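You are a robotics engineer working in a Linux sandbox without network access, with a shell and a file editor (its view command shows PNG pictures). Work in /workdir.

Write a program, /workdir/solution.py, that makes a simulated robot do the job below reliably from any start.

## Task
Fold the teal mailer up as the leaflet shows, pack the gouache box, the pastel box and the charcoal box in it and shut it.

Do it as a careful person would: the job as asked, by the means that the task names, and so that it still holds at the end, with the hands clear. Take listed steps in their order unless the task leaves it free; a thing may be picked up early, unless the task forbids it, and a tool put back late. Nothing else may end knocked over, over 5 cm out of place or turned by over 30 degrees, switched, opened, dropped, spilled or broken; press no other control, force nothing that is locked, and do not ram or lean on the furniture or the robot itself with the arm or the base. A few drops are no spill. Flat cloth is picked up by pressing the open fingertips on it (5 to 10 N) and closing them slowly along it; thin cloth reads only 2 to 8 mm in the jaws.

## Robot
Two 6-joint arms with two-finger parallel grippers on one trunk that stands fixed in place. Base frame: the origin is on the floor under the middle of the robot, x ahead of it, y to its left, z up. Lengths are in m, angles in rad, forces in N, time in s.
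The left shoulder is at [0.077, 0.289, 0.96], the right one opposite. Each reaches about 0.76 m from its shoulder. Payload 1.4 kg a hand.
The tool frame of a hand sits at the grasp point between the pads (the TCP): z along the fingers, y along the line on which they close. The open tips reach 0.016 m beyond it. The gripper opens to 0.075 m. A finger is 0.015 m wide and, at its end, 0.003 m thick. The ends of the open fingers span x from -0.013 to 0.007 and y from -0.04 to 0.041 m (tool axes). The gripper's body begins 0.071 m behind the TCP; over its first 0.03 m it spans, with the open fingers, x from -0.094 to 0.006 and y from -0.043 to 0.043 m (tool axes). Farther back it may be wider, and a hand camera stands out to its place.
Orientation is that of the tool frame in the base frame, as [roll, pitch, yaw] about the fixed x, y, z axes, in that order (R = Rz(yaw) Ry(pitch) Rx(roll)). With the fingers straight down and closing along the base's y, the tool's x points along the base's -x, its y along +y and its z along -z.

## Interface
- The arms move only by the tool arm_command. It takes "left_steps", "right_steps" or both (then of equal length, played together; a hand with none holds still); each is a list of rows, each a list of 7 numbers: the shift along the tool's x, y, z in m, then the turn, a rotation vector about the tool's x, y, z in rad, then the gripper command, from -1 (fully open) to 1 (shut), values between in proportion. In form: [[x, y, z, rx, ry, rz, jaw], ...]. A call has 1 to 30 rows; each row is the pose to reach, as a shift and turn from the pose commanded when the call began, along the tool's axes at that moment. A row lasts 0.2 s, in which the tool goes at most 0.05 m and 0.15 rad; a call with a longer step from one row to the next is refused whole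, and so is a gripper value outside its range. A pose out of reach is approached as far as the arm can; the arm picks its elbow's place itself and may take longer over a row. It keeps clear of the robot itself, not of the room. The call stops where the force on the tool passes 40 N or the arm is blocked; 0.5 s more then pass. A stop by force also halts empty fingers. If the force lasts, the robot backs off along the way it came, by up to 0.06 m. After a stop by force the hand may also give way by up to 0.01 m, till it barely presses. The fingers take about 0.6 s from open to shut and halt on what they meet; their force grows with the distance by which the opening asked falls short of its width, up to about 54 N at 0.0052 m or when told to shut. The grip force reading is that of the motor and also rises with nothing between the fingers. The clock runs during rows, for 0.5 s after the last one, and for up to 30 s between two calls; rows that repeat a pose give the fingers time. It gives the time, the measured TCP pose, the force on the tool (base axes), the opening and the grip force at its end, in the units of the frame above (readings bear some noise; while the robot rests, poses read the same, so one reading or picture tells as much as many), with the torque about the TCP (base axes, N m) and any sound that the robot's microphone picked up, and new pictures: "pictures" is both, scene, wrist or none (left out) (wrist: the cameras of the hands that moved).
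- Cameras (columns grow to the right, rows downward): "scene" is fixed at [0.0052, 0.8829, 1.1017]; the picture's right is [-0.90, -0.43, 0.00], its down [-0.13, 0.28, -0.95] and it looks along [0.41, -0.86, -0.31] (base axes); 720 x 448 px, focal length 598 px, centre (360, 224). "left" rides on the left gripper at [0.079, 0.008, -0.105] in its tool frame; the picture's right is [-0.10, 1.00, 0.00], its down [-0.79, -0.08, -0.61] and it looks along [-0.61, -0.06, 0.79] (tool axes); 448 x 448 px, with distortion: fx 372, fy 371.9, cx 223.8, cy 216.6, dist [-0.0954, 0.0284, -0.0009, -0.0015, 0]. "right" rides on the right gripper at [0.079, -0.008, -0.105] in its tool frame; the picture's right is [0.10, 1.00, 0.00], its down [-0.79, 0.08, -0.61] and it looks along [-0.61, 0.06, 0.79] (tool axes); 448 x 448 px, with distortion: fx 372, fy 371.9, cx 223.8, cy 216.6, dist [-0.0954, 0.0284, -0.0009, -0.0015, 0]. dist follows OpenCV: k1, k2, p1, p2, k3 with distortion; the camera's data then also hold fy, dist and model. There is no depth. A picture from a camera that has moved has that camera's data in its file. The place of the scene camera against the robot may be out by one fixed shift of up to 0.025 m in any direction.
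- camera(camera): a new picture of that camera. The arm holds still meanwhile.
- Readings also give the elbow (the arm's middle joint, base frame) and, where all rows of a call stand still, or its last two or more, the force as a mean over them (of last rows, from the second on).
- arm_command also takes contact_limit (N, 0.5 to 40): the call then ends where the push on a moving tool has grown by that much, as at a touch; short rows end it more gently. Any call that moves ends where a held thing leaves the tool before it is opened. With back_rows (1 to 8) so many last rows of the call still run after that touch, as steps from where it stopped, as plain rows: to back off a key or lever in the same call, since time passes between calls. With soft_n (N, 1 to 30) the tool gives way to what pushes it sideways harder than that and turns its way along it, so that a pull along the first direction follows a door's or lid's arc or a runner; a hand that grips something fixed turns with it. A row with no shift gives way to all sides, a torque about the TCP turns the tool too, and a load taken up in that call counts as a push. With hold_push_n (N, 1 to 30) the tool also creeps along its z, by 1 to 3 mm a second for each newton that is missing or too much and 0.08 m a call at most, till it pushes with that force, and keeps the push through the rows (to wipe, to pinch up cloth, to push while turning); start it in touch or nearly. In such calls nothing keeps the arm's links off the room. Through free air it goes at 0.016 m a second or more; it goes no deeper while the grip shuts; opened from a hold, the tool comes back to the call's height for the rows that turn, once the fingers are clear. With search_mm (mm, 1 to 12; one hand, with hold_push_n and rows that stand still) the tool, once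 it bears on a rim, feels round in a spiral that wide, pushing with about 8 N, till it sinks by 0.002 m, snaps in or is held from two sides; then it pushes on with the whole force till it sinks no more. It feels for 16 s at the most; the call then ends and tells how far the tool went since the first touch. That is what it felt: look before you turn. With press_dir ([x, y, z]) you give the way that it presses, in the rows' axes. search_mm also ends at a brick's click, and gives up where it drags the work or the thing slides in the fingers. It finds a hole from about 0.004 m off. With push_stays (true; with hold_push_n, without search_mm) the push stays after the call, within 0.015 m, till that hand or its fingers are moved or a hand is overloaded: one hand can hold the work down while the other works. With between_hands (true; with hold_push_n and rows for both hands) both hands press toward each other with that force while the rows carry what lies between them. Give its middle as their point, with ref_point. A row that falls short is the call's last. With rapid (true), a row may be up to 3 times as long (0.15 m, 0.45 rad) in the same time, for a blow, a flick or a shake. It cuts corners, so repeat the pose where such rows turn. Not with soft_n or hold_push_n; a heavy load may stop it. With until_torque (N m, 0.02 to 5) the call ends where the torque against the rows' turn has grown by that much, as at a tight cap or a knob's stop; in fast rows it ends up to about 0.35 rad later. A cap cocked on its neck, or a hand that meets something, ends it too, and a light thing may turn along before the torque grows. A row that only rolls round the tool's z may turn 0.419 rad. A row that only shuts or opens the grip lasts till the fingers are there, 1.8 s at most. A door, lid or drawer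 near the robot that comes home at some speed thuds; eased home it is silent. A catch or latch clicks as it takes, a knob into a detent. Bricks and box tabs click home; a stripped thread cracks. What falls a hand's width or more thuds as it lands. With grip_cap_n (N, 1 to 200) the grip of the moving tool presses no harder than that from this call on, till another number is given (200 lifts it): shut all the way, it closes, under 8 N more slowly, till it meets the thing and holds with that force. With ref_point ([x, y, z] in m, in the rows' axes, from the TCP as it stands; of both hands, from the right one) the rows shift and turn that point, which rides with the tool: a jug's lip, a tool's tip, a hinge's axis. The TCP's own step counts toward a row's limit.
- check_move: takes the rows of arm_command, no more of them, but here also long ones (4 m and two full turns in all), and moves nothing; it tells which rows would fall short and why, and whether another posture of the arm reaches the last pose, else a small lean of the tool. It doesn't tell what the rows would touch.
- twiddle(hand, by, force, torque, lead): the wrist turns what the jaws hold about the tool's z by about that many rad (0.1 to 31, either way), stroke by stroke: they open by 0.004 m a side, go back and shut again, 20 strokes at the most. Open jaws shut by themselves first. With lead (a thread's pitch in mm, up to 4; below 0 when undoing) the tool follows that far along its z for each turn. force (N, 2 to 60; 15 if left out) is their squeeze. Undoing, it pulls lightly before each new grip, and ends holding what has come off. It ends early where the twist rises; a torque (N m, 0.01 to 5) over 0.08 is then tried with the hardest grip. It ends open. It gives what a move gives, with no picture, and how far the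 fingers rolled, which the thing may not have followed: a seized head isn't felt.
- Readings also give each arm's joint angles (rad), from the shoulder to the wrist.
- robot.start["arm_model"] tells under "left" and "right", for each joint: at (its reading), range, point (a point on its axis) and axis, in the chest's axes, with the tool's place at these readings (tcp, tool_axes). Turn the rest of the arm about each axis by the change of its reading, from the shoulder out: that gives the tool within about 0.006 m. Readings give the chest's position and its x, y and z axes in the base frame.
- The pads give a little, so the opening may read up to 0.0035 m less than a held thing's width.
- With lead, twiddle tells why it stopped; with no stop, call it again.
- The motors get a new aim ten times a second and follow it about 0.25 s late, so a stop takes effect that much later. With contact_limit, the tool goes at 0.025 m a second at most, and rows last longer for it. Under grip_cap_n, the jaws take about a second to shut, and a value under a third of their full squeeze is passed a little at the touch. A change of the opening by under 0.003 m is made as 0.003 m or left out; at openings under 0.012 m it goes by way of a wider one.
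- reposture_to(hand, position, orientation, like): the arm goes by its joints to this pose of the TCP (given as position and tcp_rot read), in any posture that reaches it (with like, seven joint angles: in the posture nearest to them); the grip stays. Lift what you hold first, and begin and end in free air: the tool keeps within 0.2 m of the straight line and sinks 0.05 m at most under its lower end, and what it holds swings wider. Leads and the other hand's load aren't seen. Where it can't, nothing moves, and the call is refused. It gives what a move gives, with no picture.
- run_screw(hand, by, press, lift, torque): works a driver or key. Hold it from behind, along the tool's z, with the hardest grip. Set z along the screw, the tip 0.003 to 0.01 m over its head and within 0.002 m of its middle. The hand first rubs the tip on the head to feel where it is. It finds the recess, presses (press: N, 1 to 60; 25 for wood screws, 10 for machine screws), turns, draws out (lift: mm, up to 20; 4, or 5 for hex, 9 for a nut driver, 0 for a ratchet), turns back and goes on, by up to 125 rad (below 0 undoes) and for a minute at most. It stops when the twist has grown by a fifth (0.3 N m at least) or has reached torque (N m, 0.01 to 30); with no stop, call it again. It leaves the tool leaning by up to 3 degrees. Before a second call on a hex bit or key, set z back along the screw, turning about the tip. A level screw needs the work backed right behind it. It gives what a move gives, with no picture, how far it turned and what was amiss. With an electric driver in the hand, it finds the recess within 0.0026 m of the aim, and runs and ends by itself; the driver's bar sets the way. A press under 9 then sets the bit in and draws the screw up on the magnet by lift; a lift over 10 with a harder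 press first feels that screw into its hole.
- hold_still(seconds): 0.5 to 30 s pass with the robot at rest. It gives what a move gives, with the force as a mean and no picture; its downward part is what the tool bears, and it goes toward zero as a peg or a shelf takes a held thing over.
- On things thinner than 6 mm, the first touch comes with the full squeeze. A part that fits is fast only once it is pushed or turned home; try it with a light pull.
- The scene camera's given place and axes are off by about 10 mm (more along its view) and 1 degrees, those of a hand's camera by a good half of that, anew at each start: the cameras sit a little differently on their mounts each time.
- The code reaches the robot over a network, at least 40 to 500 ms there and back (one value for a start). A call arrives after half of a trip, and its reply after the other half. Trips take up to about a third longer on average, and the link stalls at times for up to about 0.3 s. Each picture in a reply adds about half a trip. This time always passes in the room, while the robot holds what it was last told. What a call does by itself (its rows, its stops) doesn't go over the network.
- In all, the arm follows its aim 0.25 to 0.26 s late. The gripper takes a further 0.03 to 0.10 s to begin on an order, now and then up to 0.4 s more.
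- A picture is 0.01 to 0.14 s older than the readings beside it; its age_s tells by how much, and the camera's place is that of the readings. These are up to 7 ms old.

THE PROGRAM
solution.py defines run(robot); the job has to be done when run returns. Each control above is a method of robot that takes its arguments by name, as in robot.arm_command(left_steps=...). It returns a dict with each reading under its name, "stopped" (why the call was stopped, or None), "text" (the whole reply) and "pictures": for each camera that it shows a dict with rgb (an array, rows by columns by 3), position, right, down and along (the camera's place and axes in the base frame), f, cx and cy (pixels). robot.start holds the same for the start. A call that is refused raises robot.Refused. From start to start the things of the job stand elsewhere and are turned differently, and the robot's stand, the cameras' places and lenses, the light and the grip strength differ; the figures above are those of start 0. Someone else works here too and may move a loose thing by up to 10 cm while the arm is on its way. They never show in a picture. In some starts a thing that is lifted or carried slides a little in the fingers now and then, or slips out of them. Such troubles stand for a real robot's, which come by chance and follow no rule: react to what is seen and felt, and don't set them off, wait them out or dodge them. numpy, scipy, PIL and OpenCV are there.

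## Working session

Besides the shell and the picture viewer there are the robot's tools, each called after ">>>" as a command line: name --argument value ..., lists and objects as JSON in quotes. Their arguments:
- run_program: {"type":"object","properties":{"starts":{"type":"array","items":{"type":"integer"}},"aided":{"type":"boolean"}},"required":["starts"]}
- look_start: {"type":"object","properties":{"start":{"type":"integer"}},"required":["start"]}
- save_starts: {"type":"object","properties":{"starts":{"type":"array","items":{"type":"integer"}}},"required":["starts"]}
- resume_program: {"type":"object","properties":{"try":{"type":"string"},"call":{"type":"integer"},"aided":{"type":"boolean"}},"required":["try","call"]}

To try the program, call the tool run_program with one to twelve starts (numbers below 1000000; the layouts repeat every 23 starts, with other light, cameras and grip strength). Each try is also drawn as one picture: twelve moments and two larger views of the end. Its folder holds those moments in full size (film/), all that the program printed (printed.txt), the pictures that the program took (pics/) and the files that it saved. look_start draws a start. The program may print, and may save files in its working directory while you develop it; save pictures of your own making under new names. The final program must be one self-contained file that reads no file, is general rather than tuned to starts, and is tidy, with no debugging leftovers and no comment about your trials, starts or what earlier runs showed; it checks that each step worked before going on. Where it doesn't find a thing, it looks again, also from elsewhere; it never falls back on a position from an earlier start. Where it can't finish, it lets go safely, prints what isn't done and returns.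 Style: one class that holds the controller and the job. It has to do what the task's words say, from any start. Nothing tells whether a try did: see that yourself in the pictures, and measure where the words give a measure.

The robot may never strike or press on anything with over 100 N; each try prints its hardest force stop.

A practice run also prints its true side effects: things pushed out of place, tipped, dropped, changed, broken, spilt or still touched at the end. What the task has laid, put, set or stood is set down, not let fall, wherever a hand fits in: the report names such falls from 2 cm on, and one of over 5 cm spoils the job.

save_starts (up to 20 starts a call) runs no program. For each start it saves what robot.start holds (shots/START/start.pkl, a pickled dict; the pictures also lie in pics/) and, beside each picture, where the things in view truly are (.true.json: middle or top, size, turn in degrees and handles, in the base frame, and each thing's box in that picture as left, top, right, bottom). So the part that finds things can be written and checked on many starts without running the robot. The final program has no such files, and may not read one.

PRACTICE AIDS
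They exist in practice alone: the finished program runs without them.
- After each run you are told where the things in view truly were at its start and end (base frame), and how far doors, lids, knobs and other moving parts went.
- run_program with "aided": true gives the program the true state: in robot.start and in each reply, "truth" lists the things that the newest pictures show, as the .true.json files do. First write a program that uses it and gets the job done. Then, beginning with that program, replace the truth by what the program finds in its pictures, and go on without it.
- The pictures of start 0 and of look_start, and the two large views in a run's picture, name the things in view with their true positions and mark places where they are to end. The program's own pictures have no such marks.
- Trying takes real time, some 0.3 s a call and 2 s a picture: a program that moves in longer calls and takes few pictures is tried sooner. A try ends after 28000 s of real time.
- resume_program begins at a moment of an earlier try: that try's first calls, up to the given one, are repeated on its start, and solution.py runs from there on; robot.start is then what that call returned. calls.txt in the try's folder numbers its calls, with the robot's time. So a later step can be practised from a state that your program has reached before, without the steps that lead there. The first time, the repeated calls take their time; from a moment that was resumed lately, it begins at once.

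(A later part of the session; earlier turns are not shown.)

```bash
cd /workdir && ls -la . fin dev tools && wc -l fin/*.py dev/*.py
```

```text
.:
total 116
drwxr-xr-x 13 agent agent  4096 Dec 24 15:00 .
drwxr-xr-x 22 root  root   4096 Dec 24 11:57 ..
drwxr-xr-x  2 agent agent  4096 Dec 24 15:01 __pycache__
drwxr-xr-x  2 agent agent  4096 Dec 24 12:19 ck
drwxr-xr-x  2 agent agent  4096 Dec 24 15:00 dev
drwxr-xr-x  2 agent agent  4096 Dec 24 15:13 fin
-rwxr-xr-x  1 agent agent   558 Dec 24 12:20 mk
-rwxr-xr-x  1 agent agent   170 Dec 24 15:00 mk2
drwxr-xr-x  2 agent agent  4096 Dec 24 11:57 pics
drwxr-xr-x 68 agent agent  4096 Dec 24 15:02 runs
drwxr-xr-x 25 agent agent  4096 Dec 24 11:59 shots
-rw-r--r--  1 agent agent 43431 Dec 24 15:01 solution.py
drwxr-xr-x  2 agent agent  4096 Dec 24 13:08 src
drwxr-xr-x  3 agent agent  4096 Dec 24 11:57 start0
drwxr-xr-x  2 agent agent  4096 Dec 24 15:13 tools
drwxr-xr-x  2 agent agent  4096 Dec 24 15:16 view

dev:
total 224
drwxr-xr-x  2 agent agent  4096 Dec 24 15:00 .
drwxr-xr-x 13 agent agent  4096 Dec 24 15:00 ..
-rw-r--r--  1 agent agent  1695 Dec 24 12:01 base0.py
-rw-r--r--  1 agent agent  4267 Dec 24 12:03 base1.py
-rw-r--r--  1 agent agent 11825 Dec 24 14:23 ctl.py
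-rw-r--r--  1 agent agent  1649 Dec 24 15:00 devtail.py
-rw-r--r--  1 agent agent  1435 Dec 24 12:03 e1.py
-rw-r--r--  1 agent agent  1127 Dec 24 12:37 e10.py
-rw-r--r--  1 agent agent  1523 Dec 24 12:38 e11.py
-rw-r--r--  1 agent agent  1152 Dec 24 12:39 e12.py
-rw-r--r--  1 agent agent  1200 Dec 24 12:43 e13.py
-rw-r--r--  1 agent agent   966 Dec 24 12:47 e14.py
-rw-r--r--  1 agent agent  1326 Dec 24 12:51 e15.py
-rw-r--r--  1 agent agent   708 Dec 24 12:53 e16.py
-rw-r--r--  1 agent agent  1580 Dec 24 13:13 e17.py
-rw-r--r--  1 agent agent  1894 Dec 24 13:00 e18.py
-rw-r--r--  1 agent agent  1309 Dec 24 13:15 e19.py
-rw-r--r--  1 agent agent   641 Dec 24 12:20 e2.py
-rw-r--r--  1 agent agent  1680 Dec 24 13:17 e20.py
-rw-r--r--  1 agent agent  1353 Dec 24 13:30 e21.py
-rw-r--r--  1 agent agent  2354 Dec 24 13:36 e22.py
-rw-r--r--  1 agent agent  1503 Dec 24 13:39 e23.py
-rw-r--r--  1 agent agent  1888 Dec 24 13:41 e24.py
-rw-r--r--  1 agent agent   328 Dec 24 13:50 e25.py
-rw-r--r--  1 agent agent   166 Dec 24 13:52 e26.py
-rw-r--r--  1 agent agent   400 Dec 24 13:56 e27.py
-rw-r--r--  1 agent agent   567 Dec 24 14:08 e28.py
-rw-r--r--  1 agent agent   388 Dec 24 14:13 e29.py
-rw-r--r--  1 agent agent   904 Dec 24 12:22 e3.py
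-rw-r--r--  1 agent agent   916 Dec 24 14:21 e30.py
-rw-r--r--  1 agent agent   559 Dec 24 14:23 e31.py
-rw-r--r--  1 agent agent   799 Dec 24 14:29 e32.py
-rw-r--r--  1 agent agent   851 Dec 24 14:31 e33.py
-rw-r--r--  1 agent agent  1529 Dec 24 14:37 e34.py
-rw-r--r--  1 agent agent   157 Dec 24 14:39 e35.py
-rw-r--r--  1 agent agent   294 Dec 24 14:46 e36.py
-rw-r--r--  1 agent agent   315 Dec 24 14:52 e37.py
-rw-r--r--  1 agent agent  1126 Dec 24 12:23 e4.py
-rw-r--r--  1 agent agent  1083 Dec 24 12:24 e5.py
-rw-r--r--  1 agent agent  1178 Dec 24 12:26 e6.py
-rw-r--r--  1 agent agent  1084 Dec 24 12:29 e7.py
-rw-r--r--  1 agent agent  1201 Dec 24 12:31 e8.py
-rw-r--r--  1 agent agent  1362 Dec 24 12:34 e9.py
-rw-r--r--  1 agent agent   568 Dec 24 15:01 f1.py
-rw-r--r--  1 agent agent  5402 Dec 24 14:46 keys.py
-rw-r--r--  1 agent agent  2586 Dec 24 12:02 kin.py
-rw-r--r--  1 agent agent  8203 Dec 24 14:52 ops.py
-rw-r--r--  1 agent agent  1304 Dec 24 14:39 pack.py
-rw-r--r--  1 agent agent  3397 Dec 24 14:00 plan.py
-rw-r--r--  1 agent agent  3914 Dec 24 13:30 push.py

fin:
total 84
drwxr-xr-x  2 agent agent 4096 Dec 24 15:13 .
drwxr-xr-x 13 agent agent 4096 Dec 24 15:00 ..
-rw-r--r--  1 agent agent 1689 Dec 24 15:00 00_head.py
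-rw-r--r--  1 agent agent 7363 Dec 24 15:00 10_arm.py
-rw-r--r--  1 agent agent 5578 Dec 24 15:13 20_card.py
-rw-r--r--  1 agent agent 6152 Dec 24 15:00 30_view.py
-rw-r--r--  1 agent agent 4101 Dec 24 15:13 32_things.py
-rw-r--r--  1 agent agent 3302 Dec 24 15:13 50_state.py
-rw-r--r--  1 agent agent 9287 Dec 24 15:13 52_move.py
-rw-r--r--  1 agent agent 2944 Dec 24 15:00 54_see.py
-rw-r--r--  1 agent agent 3563 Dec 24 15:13 55_fit.py
-rw-r--r--  1 agent agent 2628 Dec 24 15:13 55_search.py
-rw-r--r--  1 agent agent 2106 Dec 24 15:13 56_survey.py
-rw-r--r--  1 agent agent 6483 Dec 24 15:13 57_room.py

tools:
total 184
drwxr-xr-x  2 agent agent 4096 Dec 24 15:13 .
drwxr-xr-x 13 agent agent 4096 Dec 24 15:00 ..
-rw-r--r--  1 agent agent  777 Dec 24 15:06 bx0.py
-rw-r--r--  1 agent agent 1437 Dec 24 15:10 bx1.py
-rw-r--r--  1 agent agent 1180 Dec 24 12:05 c1.py
-rw-r--r--  1 agent agent 2593 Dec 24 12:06 c2.py
-rw-r--r--  1 agent agent 3172 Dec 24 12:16 c3.py
-rw-r--r--  1 agent agent 1632 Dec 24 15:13 cal0.py
-rw-r--r--  1 agent agent  665 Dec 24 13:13 d1.py
-rw-r--r--  1 agent agent 1149 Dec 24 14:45 d10.py
-rw-r--r--  1 agent agent 1410 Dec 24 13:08 d2.py
-rw-r--r--  1 agent agent 1593 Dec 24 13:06 d3.py
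-rw-r--r--  1 agent agent  913 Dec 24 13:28 d4.py
-rw-r--r--  1 agent agent  520 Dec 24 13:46 d5.py
-rw-r--r--  1 agent agent 1576 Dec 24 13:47 d6.py
-rw-r--r--  1 agent agent  687 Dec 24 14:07 d7.py
-rw-r--r--  1 agent agent  700 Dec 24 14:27 d8.py
-rw-r--r--  1 agent agent 1167 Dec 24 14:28 d9.py
-rw-r--r--  1 agent agent 2774 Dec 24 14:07 des2.py
-rw-r--r--  1 agent agent 3996 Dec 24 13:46 design.py
-rw-r--r--  1 agent agent  736 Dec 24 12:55 draw.py
-rw-r--r--  1 agent agent 3207 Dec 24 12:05 flat.py
-rw-r--r--  1 agent agent  940 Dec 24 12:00 geo0.py
-rw-r--r--  1 agent agent 1283 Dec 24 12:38 hand1.py
-rw-r--r--  1 agent agent 1243 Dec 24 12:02 k0.py
-rw-r--r--  1 agent agent  693 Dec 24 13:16 kp.py
-rw-r--r--  1 agent agent 1578 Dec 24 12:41 lay.py
-rw-r--r--  1 agent agent 2156 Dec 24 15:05 lf0.py
-rw-r--r--  1 agent agent  460 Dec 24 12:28 lg.py
-rw-r--r--  1 agent agent  706 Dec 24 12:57 lg2.py
-rw-r--r--  1 agent agent  753 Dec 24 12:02 lib.py
-rw-r--r--  1 agent agent  407 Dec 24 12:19 lib2.py
-rw-r--r--  1 agent agent 1472 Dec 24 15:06 lib3.py
-rw-r--r--  1 agent agent  820 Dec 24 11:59 mont.py
-rw-r--r--  1 agent agent  905 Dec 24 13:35 pics.py
-rw-r--r--  1 agent agent  970 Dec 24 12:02 r0.py
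-rw-r--r--  1 agent agent 1191 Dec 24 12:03 r1.py
-rw-r--r--  1 agent agent 1326 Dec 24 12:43 reach1.py
-rw-r--r--  1 agent agent 1075 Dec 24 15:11 rm0.py
-rw-r--r--  1 agent agent  710 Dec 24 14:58 s0.py
-rw-r--r--  1 agent agent 1812 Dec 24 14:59 sv0.py
-rw-r--r--  1 agent agent 1324 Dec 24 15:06 sv1.py
-rw-r--r--  1 agent agent 1575 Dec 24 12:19 t1.py
-rw-r--r--  1 agent agent  974 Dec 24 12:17 tips.py
-rw-r--r--  1 agent agent 1537 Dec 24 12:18 tips2.py
-rw-r--r--  1 agent agent 1227 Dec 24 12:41 top.py
    67 fin/00_head.py
   157 fin/10_arm.py
   116 fin/20_card.py
   110 fin/30_view.py
    74 fin/32_things.py
    69 fin/50_state.py
   178 fin/52_move.py
    58 fin/54_see.py
    61 fin/55_fit.py
    39 fin/55_search.py
    45 fin/56_survey.py
    94 fin/57_room.py
    32 dev/base0.py
    95 dev/base1.py
   220 dev/ctl.py
    28 dev/devtail.py
    22 dev/e1.py
    15 dev/e10.py
    23 dev/e11.py
    21 dev/e12.py
    23 dev/e13.py
    19 dev/e14.py
    27 dev/e15.py
    13 dev/e16.py
    26 dev/e17.py
    30 dev/e18.py
    19 dev/e19.py
    12 dev/e2.py
    29 dev/e20.py
    25 dev/e21.py
    29 dev/e22.py
    21 dev/e23.py
    26 dev/e24.py
     6 dev/e25.py
     3 dev/e26.py
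     7 dev/e27.py
     8 dev/e28.py
     5 dev/e29.py
    17 dev/e3.py
    13 dev/e30.py
     7 dev/e31.py
    13 dev/e32.py
    12 dev/e33.py
    18 dev/e34.py
     4 dev/e35.py
     4 dev/e36.py
     4 dev/e37.py
    17 dev/e4.py
    19 dev/e5.py
    23 dev/e6.py
    23 dev/e7.py
    24 dev/e8.py
    24 dev/e9.py
     7 dev/f1.py
    67 dev/keys.py
    63 dev/kin.py
   111 dev/ops.py
    14 dev/pack.py
    51 dev/plan.py
    63 dev/push.py
  2450 total
```

```bash
cd /workdir && cat fin/00_head.py fin/10_arm.py fin/20_card.py
```

```text
"""Folds the teal mailer, packs the three boxes in it and shuts it.

Lengths are in metres and angles in radians, unless a name or a comment says otherwise.
"""
import math
from collections import namedtuple
from types import SimpleNamespace

import cv2
import numpy as np
from scipy.spatial.transform import Rotation

MM, DEG = 0.001, math.pi / 180
TABLE_Z = 0.74
HANDS = ("left", "right")
OTHER = {"left": "right", "right": "left"}
SIDE = {"left": 1.0, "right": -1.0}
UP = np.array([0.0, 0.0, 1.0])


def Rx(a):
    c, s = math.cos(a), math.sin(a)
    return np.array([[1, 0, 0], [0, c, -s], [0, s, c]])


def Ry(a):
    c, s = math.cos(a), math.sin(a)
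    return np.array([[c, 0, s], [0, 1, 0], [-s, 0, c]])


def Rz(a):
    c, s = math.cos(a), math.sin(a)
    return np.array([[c, -s, 0], [s, c, 0], [0, 0, 1]])


def turn(vector):
    return cv2.Rodrigues(np.asarray(vector, float))[0]


def turn_vector(R):
    return Rotation.from_matrix(R).as_rotvec()


def unit(v):
    v = np.asarray(v, float)
    return v / np.linalg.norm(v, axis=-1, keepdims=True)


def wrap(a):
    return (a + math.pi) % (2 * math.pi) - math.pi


def inside(polygon, points):
    """Which points lie in a convex polygon that runs counterclockwise."""
    edge, to = np.roll(polygon, -1, 0) - polygon, points[..., None, :] - polygon
    return (edge[:, 0] * to[..., 1] - edge[:, 1] * to[..., 0] >= 0).all(-1)


Block = namedtuple("Block", "centre axes half")


def block_gap(block, points):
    """How far points are from a block; less than zero within it."""
    d = np.abs((points - block.centre) @ block.axes) - block.half
    return np.linalg.norm(np.maximum(d, 0), axis=-1) + np.minimum(d.max(-1), 0)


# ---------------------------------------------------------------- the arms

DOWN = np.diag([-1.0, 1.0, -1.0])
SHOULDER_Z, BASE_X, BASE_Y, SHOULDER_OUT = 0.96, 0.06, 0.3, 0.02
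UPPER, FORE, FORE_UP, WRIST, HAND, CRANK = 0.264, 0.245, 0.06, 0.074, 0.1662, 0.044
Q_LOW = np.array([-2.58, -1.536, -1.536, -3.107, -1.536, -2.059])
Q_HIGH = np.array([2.58, 2.059, 1.483, -0.035, 1.536, 2.059])
OPENING = 0.075
TIP = np.array([0.006, 0.0, 0.0155])  # the end of the shut fingers, in tool axes
STIFFNESS = np.array([80.0, 80, 80, 10, 10, 10])  # of the joints, N m / rad
PLATFORM = Block(np.array([0, 0, 0.847]), np.eye(3), np.array([0.157, 1, 0.047]))
LINKS = ((SHOULDER_OUT, 0, 0), (0, 0, UPPER), (FORE, 0, FORE_UP), (0, 0, -WRIST), (0, 0, 0), (-CRANK, 0, -HAND))


def about(axis, angle):
    """Rotation matrices about the x, y or z axis (0, 1, 2), for an array of angles."""
    R = np.zeros(np.shape(angle) + (3, 3))
    i, j = (axis + 1) % 3, (axis + 2) % 3
    R[..., axis, axis], R[..., i, i], R[..., j, i] = 1, np.cos(angle), np.sin(angle)
    R[..., j, j], R[..., i, j] = R[..., i, i], -R[..., j, i]
    return R


def chain(hand, q):
    """Points on the six joint axes, the axes, and the tool's place and axes."""
    p, R = np.zeros(q.shape[:-1] + (3,)) + (BASE_X, SIDE[hand] * BASE_Y, SHOULDER_Z), np.eye(3)
    points, axes = [], []
    for k, axis in enumerate((2, 1, 1, 1, 0, 2)):
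        R = R @ about(axis, q[..., k])
        points.append(p)
        axes.append(R[..., axis])
        p = p + R @ LINKS[k]
    return np.stack(points, -2), np.stack(axes, -2), p, R @ DOWN


def solve_arm(hand, p, R):
    """Joint angles for tool poses, and the least room that is left in their ranges."""
    w = p - CRANK * R[..., 0] - HAND * R[..., 2] - (BASE_X, SIDE[hand] * BASE_Y, SHOULDER_Z)
    q0 = np.arctan2(w[..., 1], w[..., 0])
    M = about(2, -q0) @ R @ DOWN
    pitch = np.arctan2(M[..., 0, 2], M[..., 2, 2])
    x = np.hypot(w[..., 0], w[..., 1]) - SHOULDER_OUT + WRIST * np.sin(pitch)
    z = w[..., 2] + WRIST * np.cos(pitch)
    fore, d = math.hypot(FORE, FORE_UP), np.hypot(x, z)
    bend = np.arccos(np.clip((d * d - UPPER ** 2 - fore ** 2) / (2 * UPPER * fore), -1, 1))
    q1 = np.arctan2(x, z) - np.arctan2(fore * np.sin(bend), UPPER + fore * np.cos(bend))
    q2 = bend - math.atan2(FORE, FORE_UP)
    q = np.stack([q0, q1, q2, pitch - q1 - q2, np.arcsin(np.clip(-M[..., 1, 2], -1, 1)),
                  np.arctan2(M[..., 1, 0], M[..., 1, 1])], -1)
    return q, np.minimum(np.minimum(q - Q_LOW, Q_HIGH - q).min(-1), (UPPER + fore - d) * 10)


def hand_axes(heading, lean=0.0, roll=0.0):
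    """Fingers down, the hand's bulk toward `heading`; then tips leaning toward it, and toward its left (degrees)."""
    return about(2, np.radians(heading)) @ about(1, -np.radians(lean)) @ about(0, np.radians(roll)) @ DOWN


def hand_balls():
    """Balls that fill a shut hand (tool axes), their radii, and the side to which each moves as it opens."""
    balls = []
    for z, thick, heel, count in ((14.5, 3, -6, 3), (8, 4, -11, 4), (0, 5, -17, 5), (-10, 7.5, -25, 5), (-20, 10, -32, 5),
                                  (-32, 15, -43, 4), (-45, 21, -58, 4), (-60, 27, -82, 5)):
        balls += [(x, s * thick / 2, z, thick / 2, s) for x in np.linspace(heel, 7 - thick / 2, count) for s in (-1, 1)]
    balls += [(x, y, -75, 11, 0) for x in (-80, -56, -32, -7) for y in (-34, -12, 12, 34)]
    balls += [(-44, 0, z, 31, 0) for z in (-108, -136, -165)]
    balls += [(5, 0, -100, 11, 0), (28, 0, -106, 9, 0), (50, 0, -110, 9, 0), (76, 0, -110, 21, 0)]
    balls = np.array(balls)
    return balls[:, :3] * MM, balls[:, 3] * MM, balls[:, 4:] * (0, 0.5, 0)


BALLS, BALL_RADII, BALL_TRAVEL = hand_balls()
ARM_BALLS = ((4, 5, 0, 0.033), (3, 4, 0, 0.037), (3, 4, 0.5, 0.037), (2, 3, 0.8, 0.042), (2, 3, 0.6, 0.045),
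             (2, 3, 0.4, 0.05), (2, 3, 0.2, 0.05), (2, 3, 0, 0.05))  # between which joints, how far along, radius
BODY_RADII = np.r_[BALL_RADII, 0.031, 0.031, [ball[3] for ball in ARM_BALLS]]


def body_balls(hand, q, opening):
    """Centres of the balls that fill a hand, its wrist and its forearm."""
    points, axes, p, R = chain(hand, q)
    local = BALLS + BALL_TRAVEL * np.asarray(opening)[..., None, None]
    arm = [points[..., 4, :] + out * axes[..., 4, :] for out in (0.04, 0.07)]
    arm += [points[..., a, :] * (1 - share) + points[..., b, :] * share for a, b, share, _ in ARM_BALLS]
    return np.concatenate([p[..., None, :] + local @ np.swapaxes(R, -1, -2), np.stack(arm, -2)], -2)


def cross_matrix(v):
    return np.array([[0, -v[2], v[1]], [v[2], 0, -v[0]], [-v[1], v[0], 0]])


# What makes a hand lie off its reading: joint offsets, sag under gravity, a shift, a lean, a slow
# warp over the table, and the camera's seat on the hand (turn, shift). Expected values and spreads.
ERROR_MEAN = np.r_[np.zeros(6), [0, 2e-3, 3e-3, 12e-3, 12e-3, 0.1], np.zeros(21)]
ERROR_SPREAD = np.r_[[0.012, 0.02, 0.02, 0.07, 0.012, 0.018], [1e-6, 2e-3, 2e-3, 0.012, 0.012, 0.08],
                     [0.012] * 3, [0.012] * 3, [0.012] * 9, [0.009] * 3, [0.008] * 3]
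N_ERROR = len(ERROR_MEAN)


def error_terms(hand, p, R):
    """Matrix from an arm's error terms to the turn and shift of its tool, for a pose as it is read."""
    points, axes, _, _ = chain(hand, solve_arm(hand, p, R)[0])
    centres = np.vstack([points[0], (points[1:5] + points[2:]) / 2, p - R @ (0.04, 0, 0.11)])
    weights = -9.81 * np.array([0, 1.2, 0.9, 0.4, 0.35, 0.7])
    moment = np.cumsum((centres * weights[:, None])[::-1], 0)[::-1] - points * np.cumsum(weights[::-1])[::-1, None]
    torque = axes[:, 0] * moment[:, 1] - axes[:, 1] * moment[:, 0]
    F = np.zeros((6, N_ERROR))
    F[:3, :6], F[3:, :6] = axes.T, np.cross(axes, p - points).T
    F[:, 6:12] = F[:, :6] * torque
    F[3:, 12:15] = F[:3, 15:18] = np.eye(3)
    F[3:, 18:27] = np.kron(np.eye(3), p - (0.38, 0.05, 0.78))
    return F


def stiffness_at(hand, q, point):
    """Force per shift at a point of the hand."""
    points, axes, _, _ = chain(hand, q)
    J = np.cross(axes, point - points)
    return np.linalg.inv(J.T @ (J / STIFFNESS[:, None]))


# A key is an aim for a hand: the middle between its fingertips, its axes, its opening, whether it
# grips, and the force with which it presses.
Key = namedtuple("Key", "tip R width grip force")


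def key(place, R, width=0.0, finger=0, grip=False, force=(0, 0, 0)):
    """A key from mm; with `finger` (1 or -1), `place` is meant for the tip of that finger."""
    tip = np.array(place, float) - finger * R[:, 1] * (width / 2 + 1)
    return Key(tip * MM, R, width * MM, grip, np.array(force, float))


def shifted(k, *by):
    """The key moved by so many mm, without its force."""
    return k._replace(tip=k.tip + np.array(by) * MM, force=np.zeros(3))


def pressing(k, newtons):
    return k._replace(force=-newtons * UP)


def opened(k, width):
    return k._replace(width=width * MM, grip=False)


def moved(k, origin, axes):
    return k._replace(tip=origin + axes @ k.tip, R=axes @ k.R, force=axes @ k.force)


def swung(k, about_point, degrees):
    """The key turned about a point (mm) by a rotation vector."""
    Q, at = turn(np.array(degrees) * DEG), np.array(about_point) * MM
    return k._replace(tip=at + Q @ (k.tip - at), R=Q @ k.R)


def joints_at(hand, k):
    return solve_arm(hand, k.tip - k.R @ TIP, k.R)


# ---------------------------------------------------------------- the mailer
# The mailer's own axes: u along its length, v from the front wall to the lid, z up from the table.
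# Its panels are given as they lie in the flat blank, in mm; the right half is mirrored for the left.

CARD = 3 * MM


def blank_panels():
    """Name -> (parent, point on the crease, crease axis, outline, which outline edges are cut)."""
    def whole(half):
        return half + [(-u, v) for u, v in half[::-1]]

    panels = {
        "base": (None, (0, 0), (1, 0), whole([(98.4, -59), (98.4, 59)]), ""),
        "front": ("base", (0, -59), (-1, 0),
                  whole([(3, -114.9), (8, -118), (11, -125.5), (95, -125.5), (95, -59)]), "ccc...ccc."),
        "back": ("base", (0, 59), (1, 0), whole([(95, 59), (95, 126)]), ""),
        "lid": ("back", (0, 126), (1, 0), whole([(87, 126), (87, 241)]), ""),
        "tuck": ("lid", (0, 241), (1, 0),
                 whole([(82, 241), (82, 280), (80.5, 288), (76, 294.5), (69.5, 299), (62, 300.5)]), "c" * 11),
    }
    ear = [(95, 62), (146, 62), (149, 65), (149, 107.5), (123.5, 121.8), (95, 123.8)]
    sides = {
        "outer": ("base", 98.4, [(98.4, -60), (165.4, -60), (165.4, 60), (98.4, 60)], "c.c."),
        "top": ("outer", 165.4, [(165.4, -55.5), (172, -55.5), (172, 55.5), (165.4, 55.5)], "c.c."),
        "inner": ("top", 172, [(172, -55.5), (236.5, -53.5), (236.5, -43), (236.5, -18), (236.5, 18), (236.5, 43),
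                               (236.5, 53.5), (172, 55.5)], "cc.c.cc."),
        "front ear": ("front", 95, [(u, -v) for u, v in ear[::-1]], "ccccc."),
        "back ear": ("back", 95, ear, "ccccc."),
        "wing": ("lid", 87, [(87, 128), (100, 130.5), (110, 135), (120, 143), (130, 155), (144, 176), (144, 213),
                             (87, 233)], "ccccccc."),
    }
    for side, s in (("left", -1), ("right", 1)):
        for name, (parent, u, outline, cut) in sides.items():
            parent = parent if parent in panels else f"{side} {parent}"
            if s < 0:
                outline, cut = [(-a, b) for a, b in outline[::-1]], cut[-2::-1] + cut[-1]
            panels[f"{side} {name}"] = (parent, (s * u, 0), (0, -s), outline, cut)
    return {name: (parent, np.array([*at, 1.5]) * MM, np.array([*axis, 0.0]), np.array(outline) * MM, cut)
            for name, (parent, at, axis, outline, cut) in panels.items()}


PANELS = blank_panels()
CREASES = [name for name in PANELS if name != "base"]
SLOTS = [np.array([(94, 19), (89.3, 19), (89.3, 43), (94, 43)])[::su * sv] * (su * MM, sv * MM)
         for su in (1, -1) for sv in (1, -1)]


def panel_frames(angles):
    """Where the points of the flat blank go at crease angles (an array, or degrees by name): name -> (R, shift)."""
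    if isinstance(angles, dict):
        angles = np.array([angles.get(name, 0.0) for name in CREASES]) * DEG
    frames = {"base": (about(0, 0 * angles[..., 0]), 0 * angles[..., :3])}
    for k, name in enumerate(CREASES):
        parent, at, axis, _, _ = PANELS[name]
        R, t = frames[parent]
        Q = R @ about(int(axis[0] == 0), axis.sum() * angles[..., k])
        frames[name] = (Q, t + (R - Q) @ at)
    return frames


def panel_corners(angles):
    """The corners of all panels, one panel after the other, in the mailer's axes."""
    return np.concatenate([t[..., None, :] + np.insert(PANELS[name][3], 2, CARD / 2, 1) @ np.swapaxes(R, -1, -2)
                           for name, (R, t) in panel_frames(angles).items()], -2)


CORNER_ENDS = np.cumsum([len(panel[3]) for panel in PANELS.values()])[:-1]


def cut_edge_samples(step=4 * MM):
    """Points along the cut edges with their outward normals, and the panel that each belongs to."""
    edges = [(name, outline[i], outline[(i + 1) % len(outline)])
             for name, (_, _, _, outline, cut) in PANELS.items() for i, c in enumerate(cut) if c == "c"]
    edges += [("base", slot[i], slot[(i + 1) % 4]) for slot in SLOTS for i in (1, 3)]
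    points, normals, owners = [], [], []
    for name, a, b in edges:
        count, along = max(1, int(np.linalg.norm(b - a) / step)), unit(b - a)
        for k in range(count):
            points.append([*(a + (b - a) * (k + 0.5) / count), CARD / 2])
            normals.append([along[1], -along[0], 0.0])
            owners.append(name)
    return np.array(points), np.array(normals), np.array(owners)


EDGE_POINTS, EDGE_NORMALS, EDGE_OWNERS = cut_edge_samples()


def convex(outline):
    return cv2.convexHull(outline.astype(np.float32))[:, 0].astype(float)


def borders(polygon):
    """Outward normals and offsets of the sides of a convex polygon."""
    normals = unit((np.roll(polygon, -1, 0) - polygon)[:, ::-1] * (1, -1))
    return normals, (normals * polygon).sum(1)


BORDERS = {name: borders(convex(panel[3])) for name, panel in PANELS.items()}


def panel_gap(name, points):
    """How far points, given in a panel's flat axes, are from it."""
    normals, offsets = BORDERS[name]
    beside, off = (points[..., :2] @ normals.T - offsets).max(-1), np.abs(points[..., 2] - CARD / 2) - CARD / 2
    return np.hypot(np.maximum(beside, 0), np.maximum(off, 0)) + np.minimum(np.maximum(beside, off), 0)


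def behind_panel(name, eye, points):
    """Which points a panel hides from the eye; all in the panel's flat axes."""
    rise = points[:, 2] - eye[2]
    share = (CARD / 2 - eye[2]) / np.where(np.abs(rise) < 1e-9, 1e-9, rise)
    hit = eye[:2] + share[:, None] * (points[:, :2] - eye[:2])
    return (share > 0) & (share < 1) & (hit @ BORDERS[name][0].T < BORDERS[name][1]).all(1)
```

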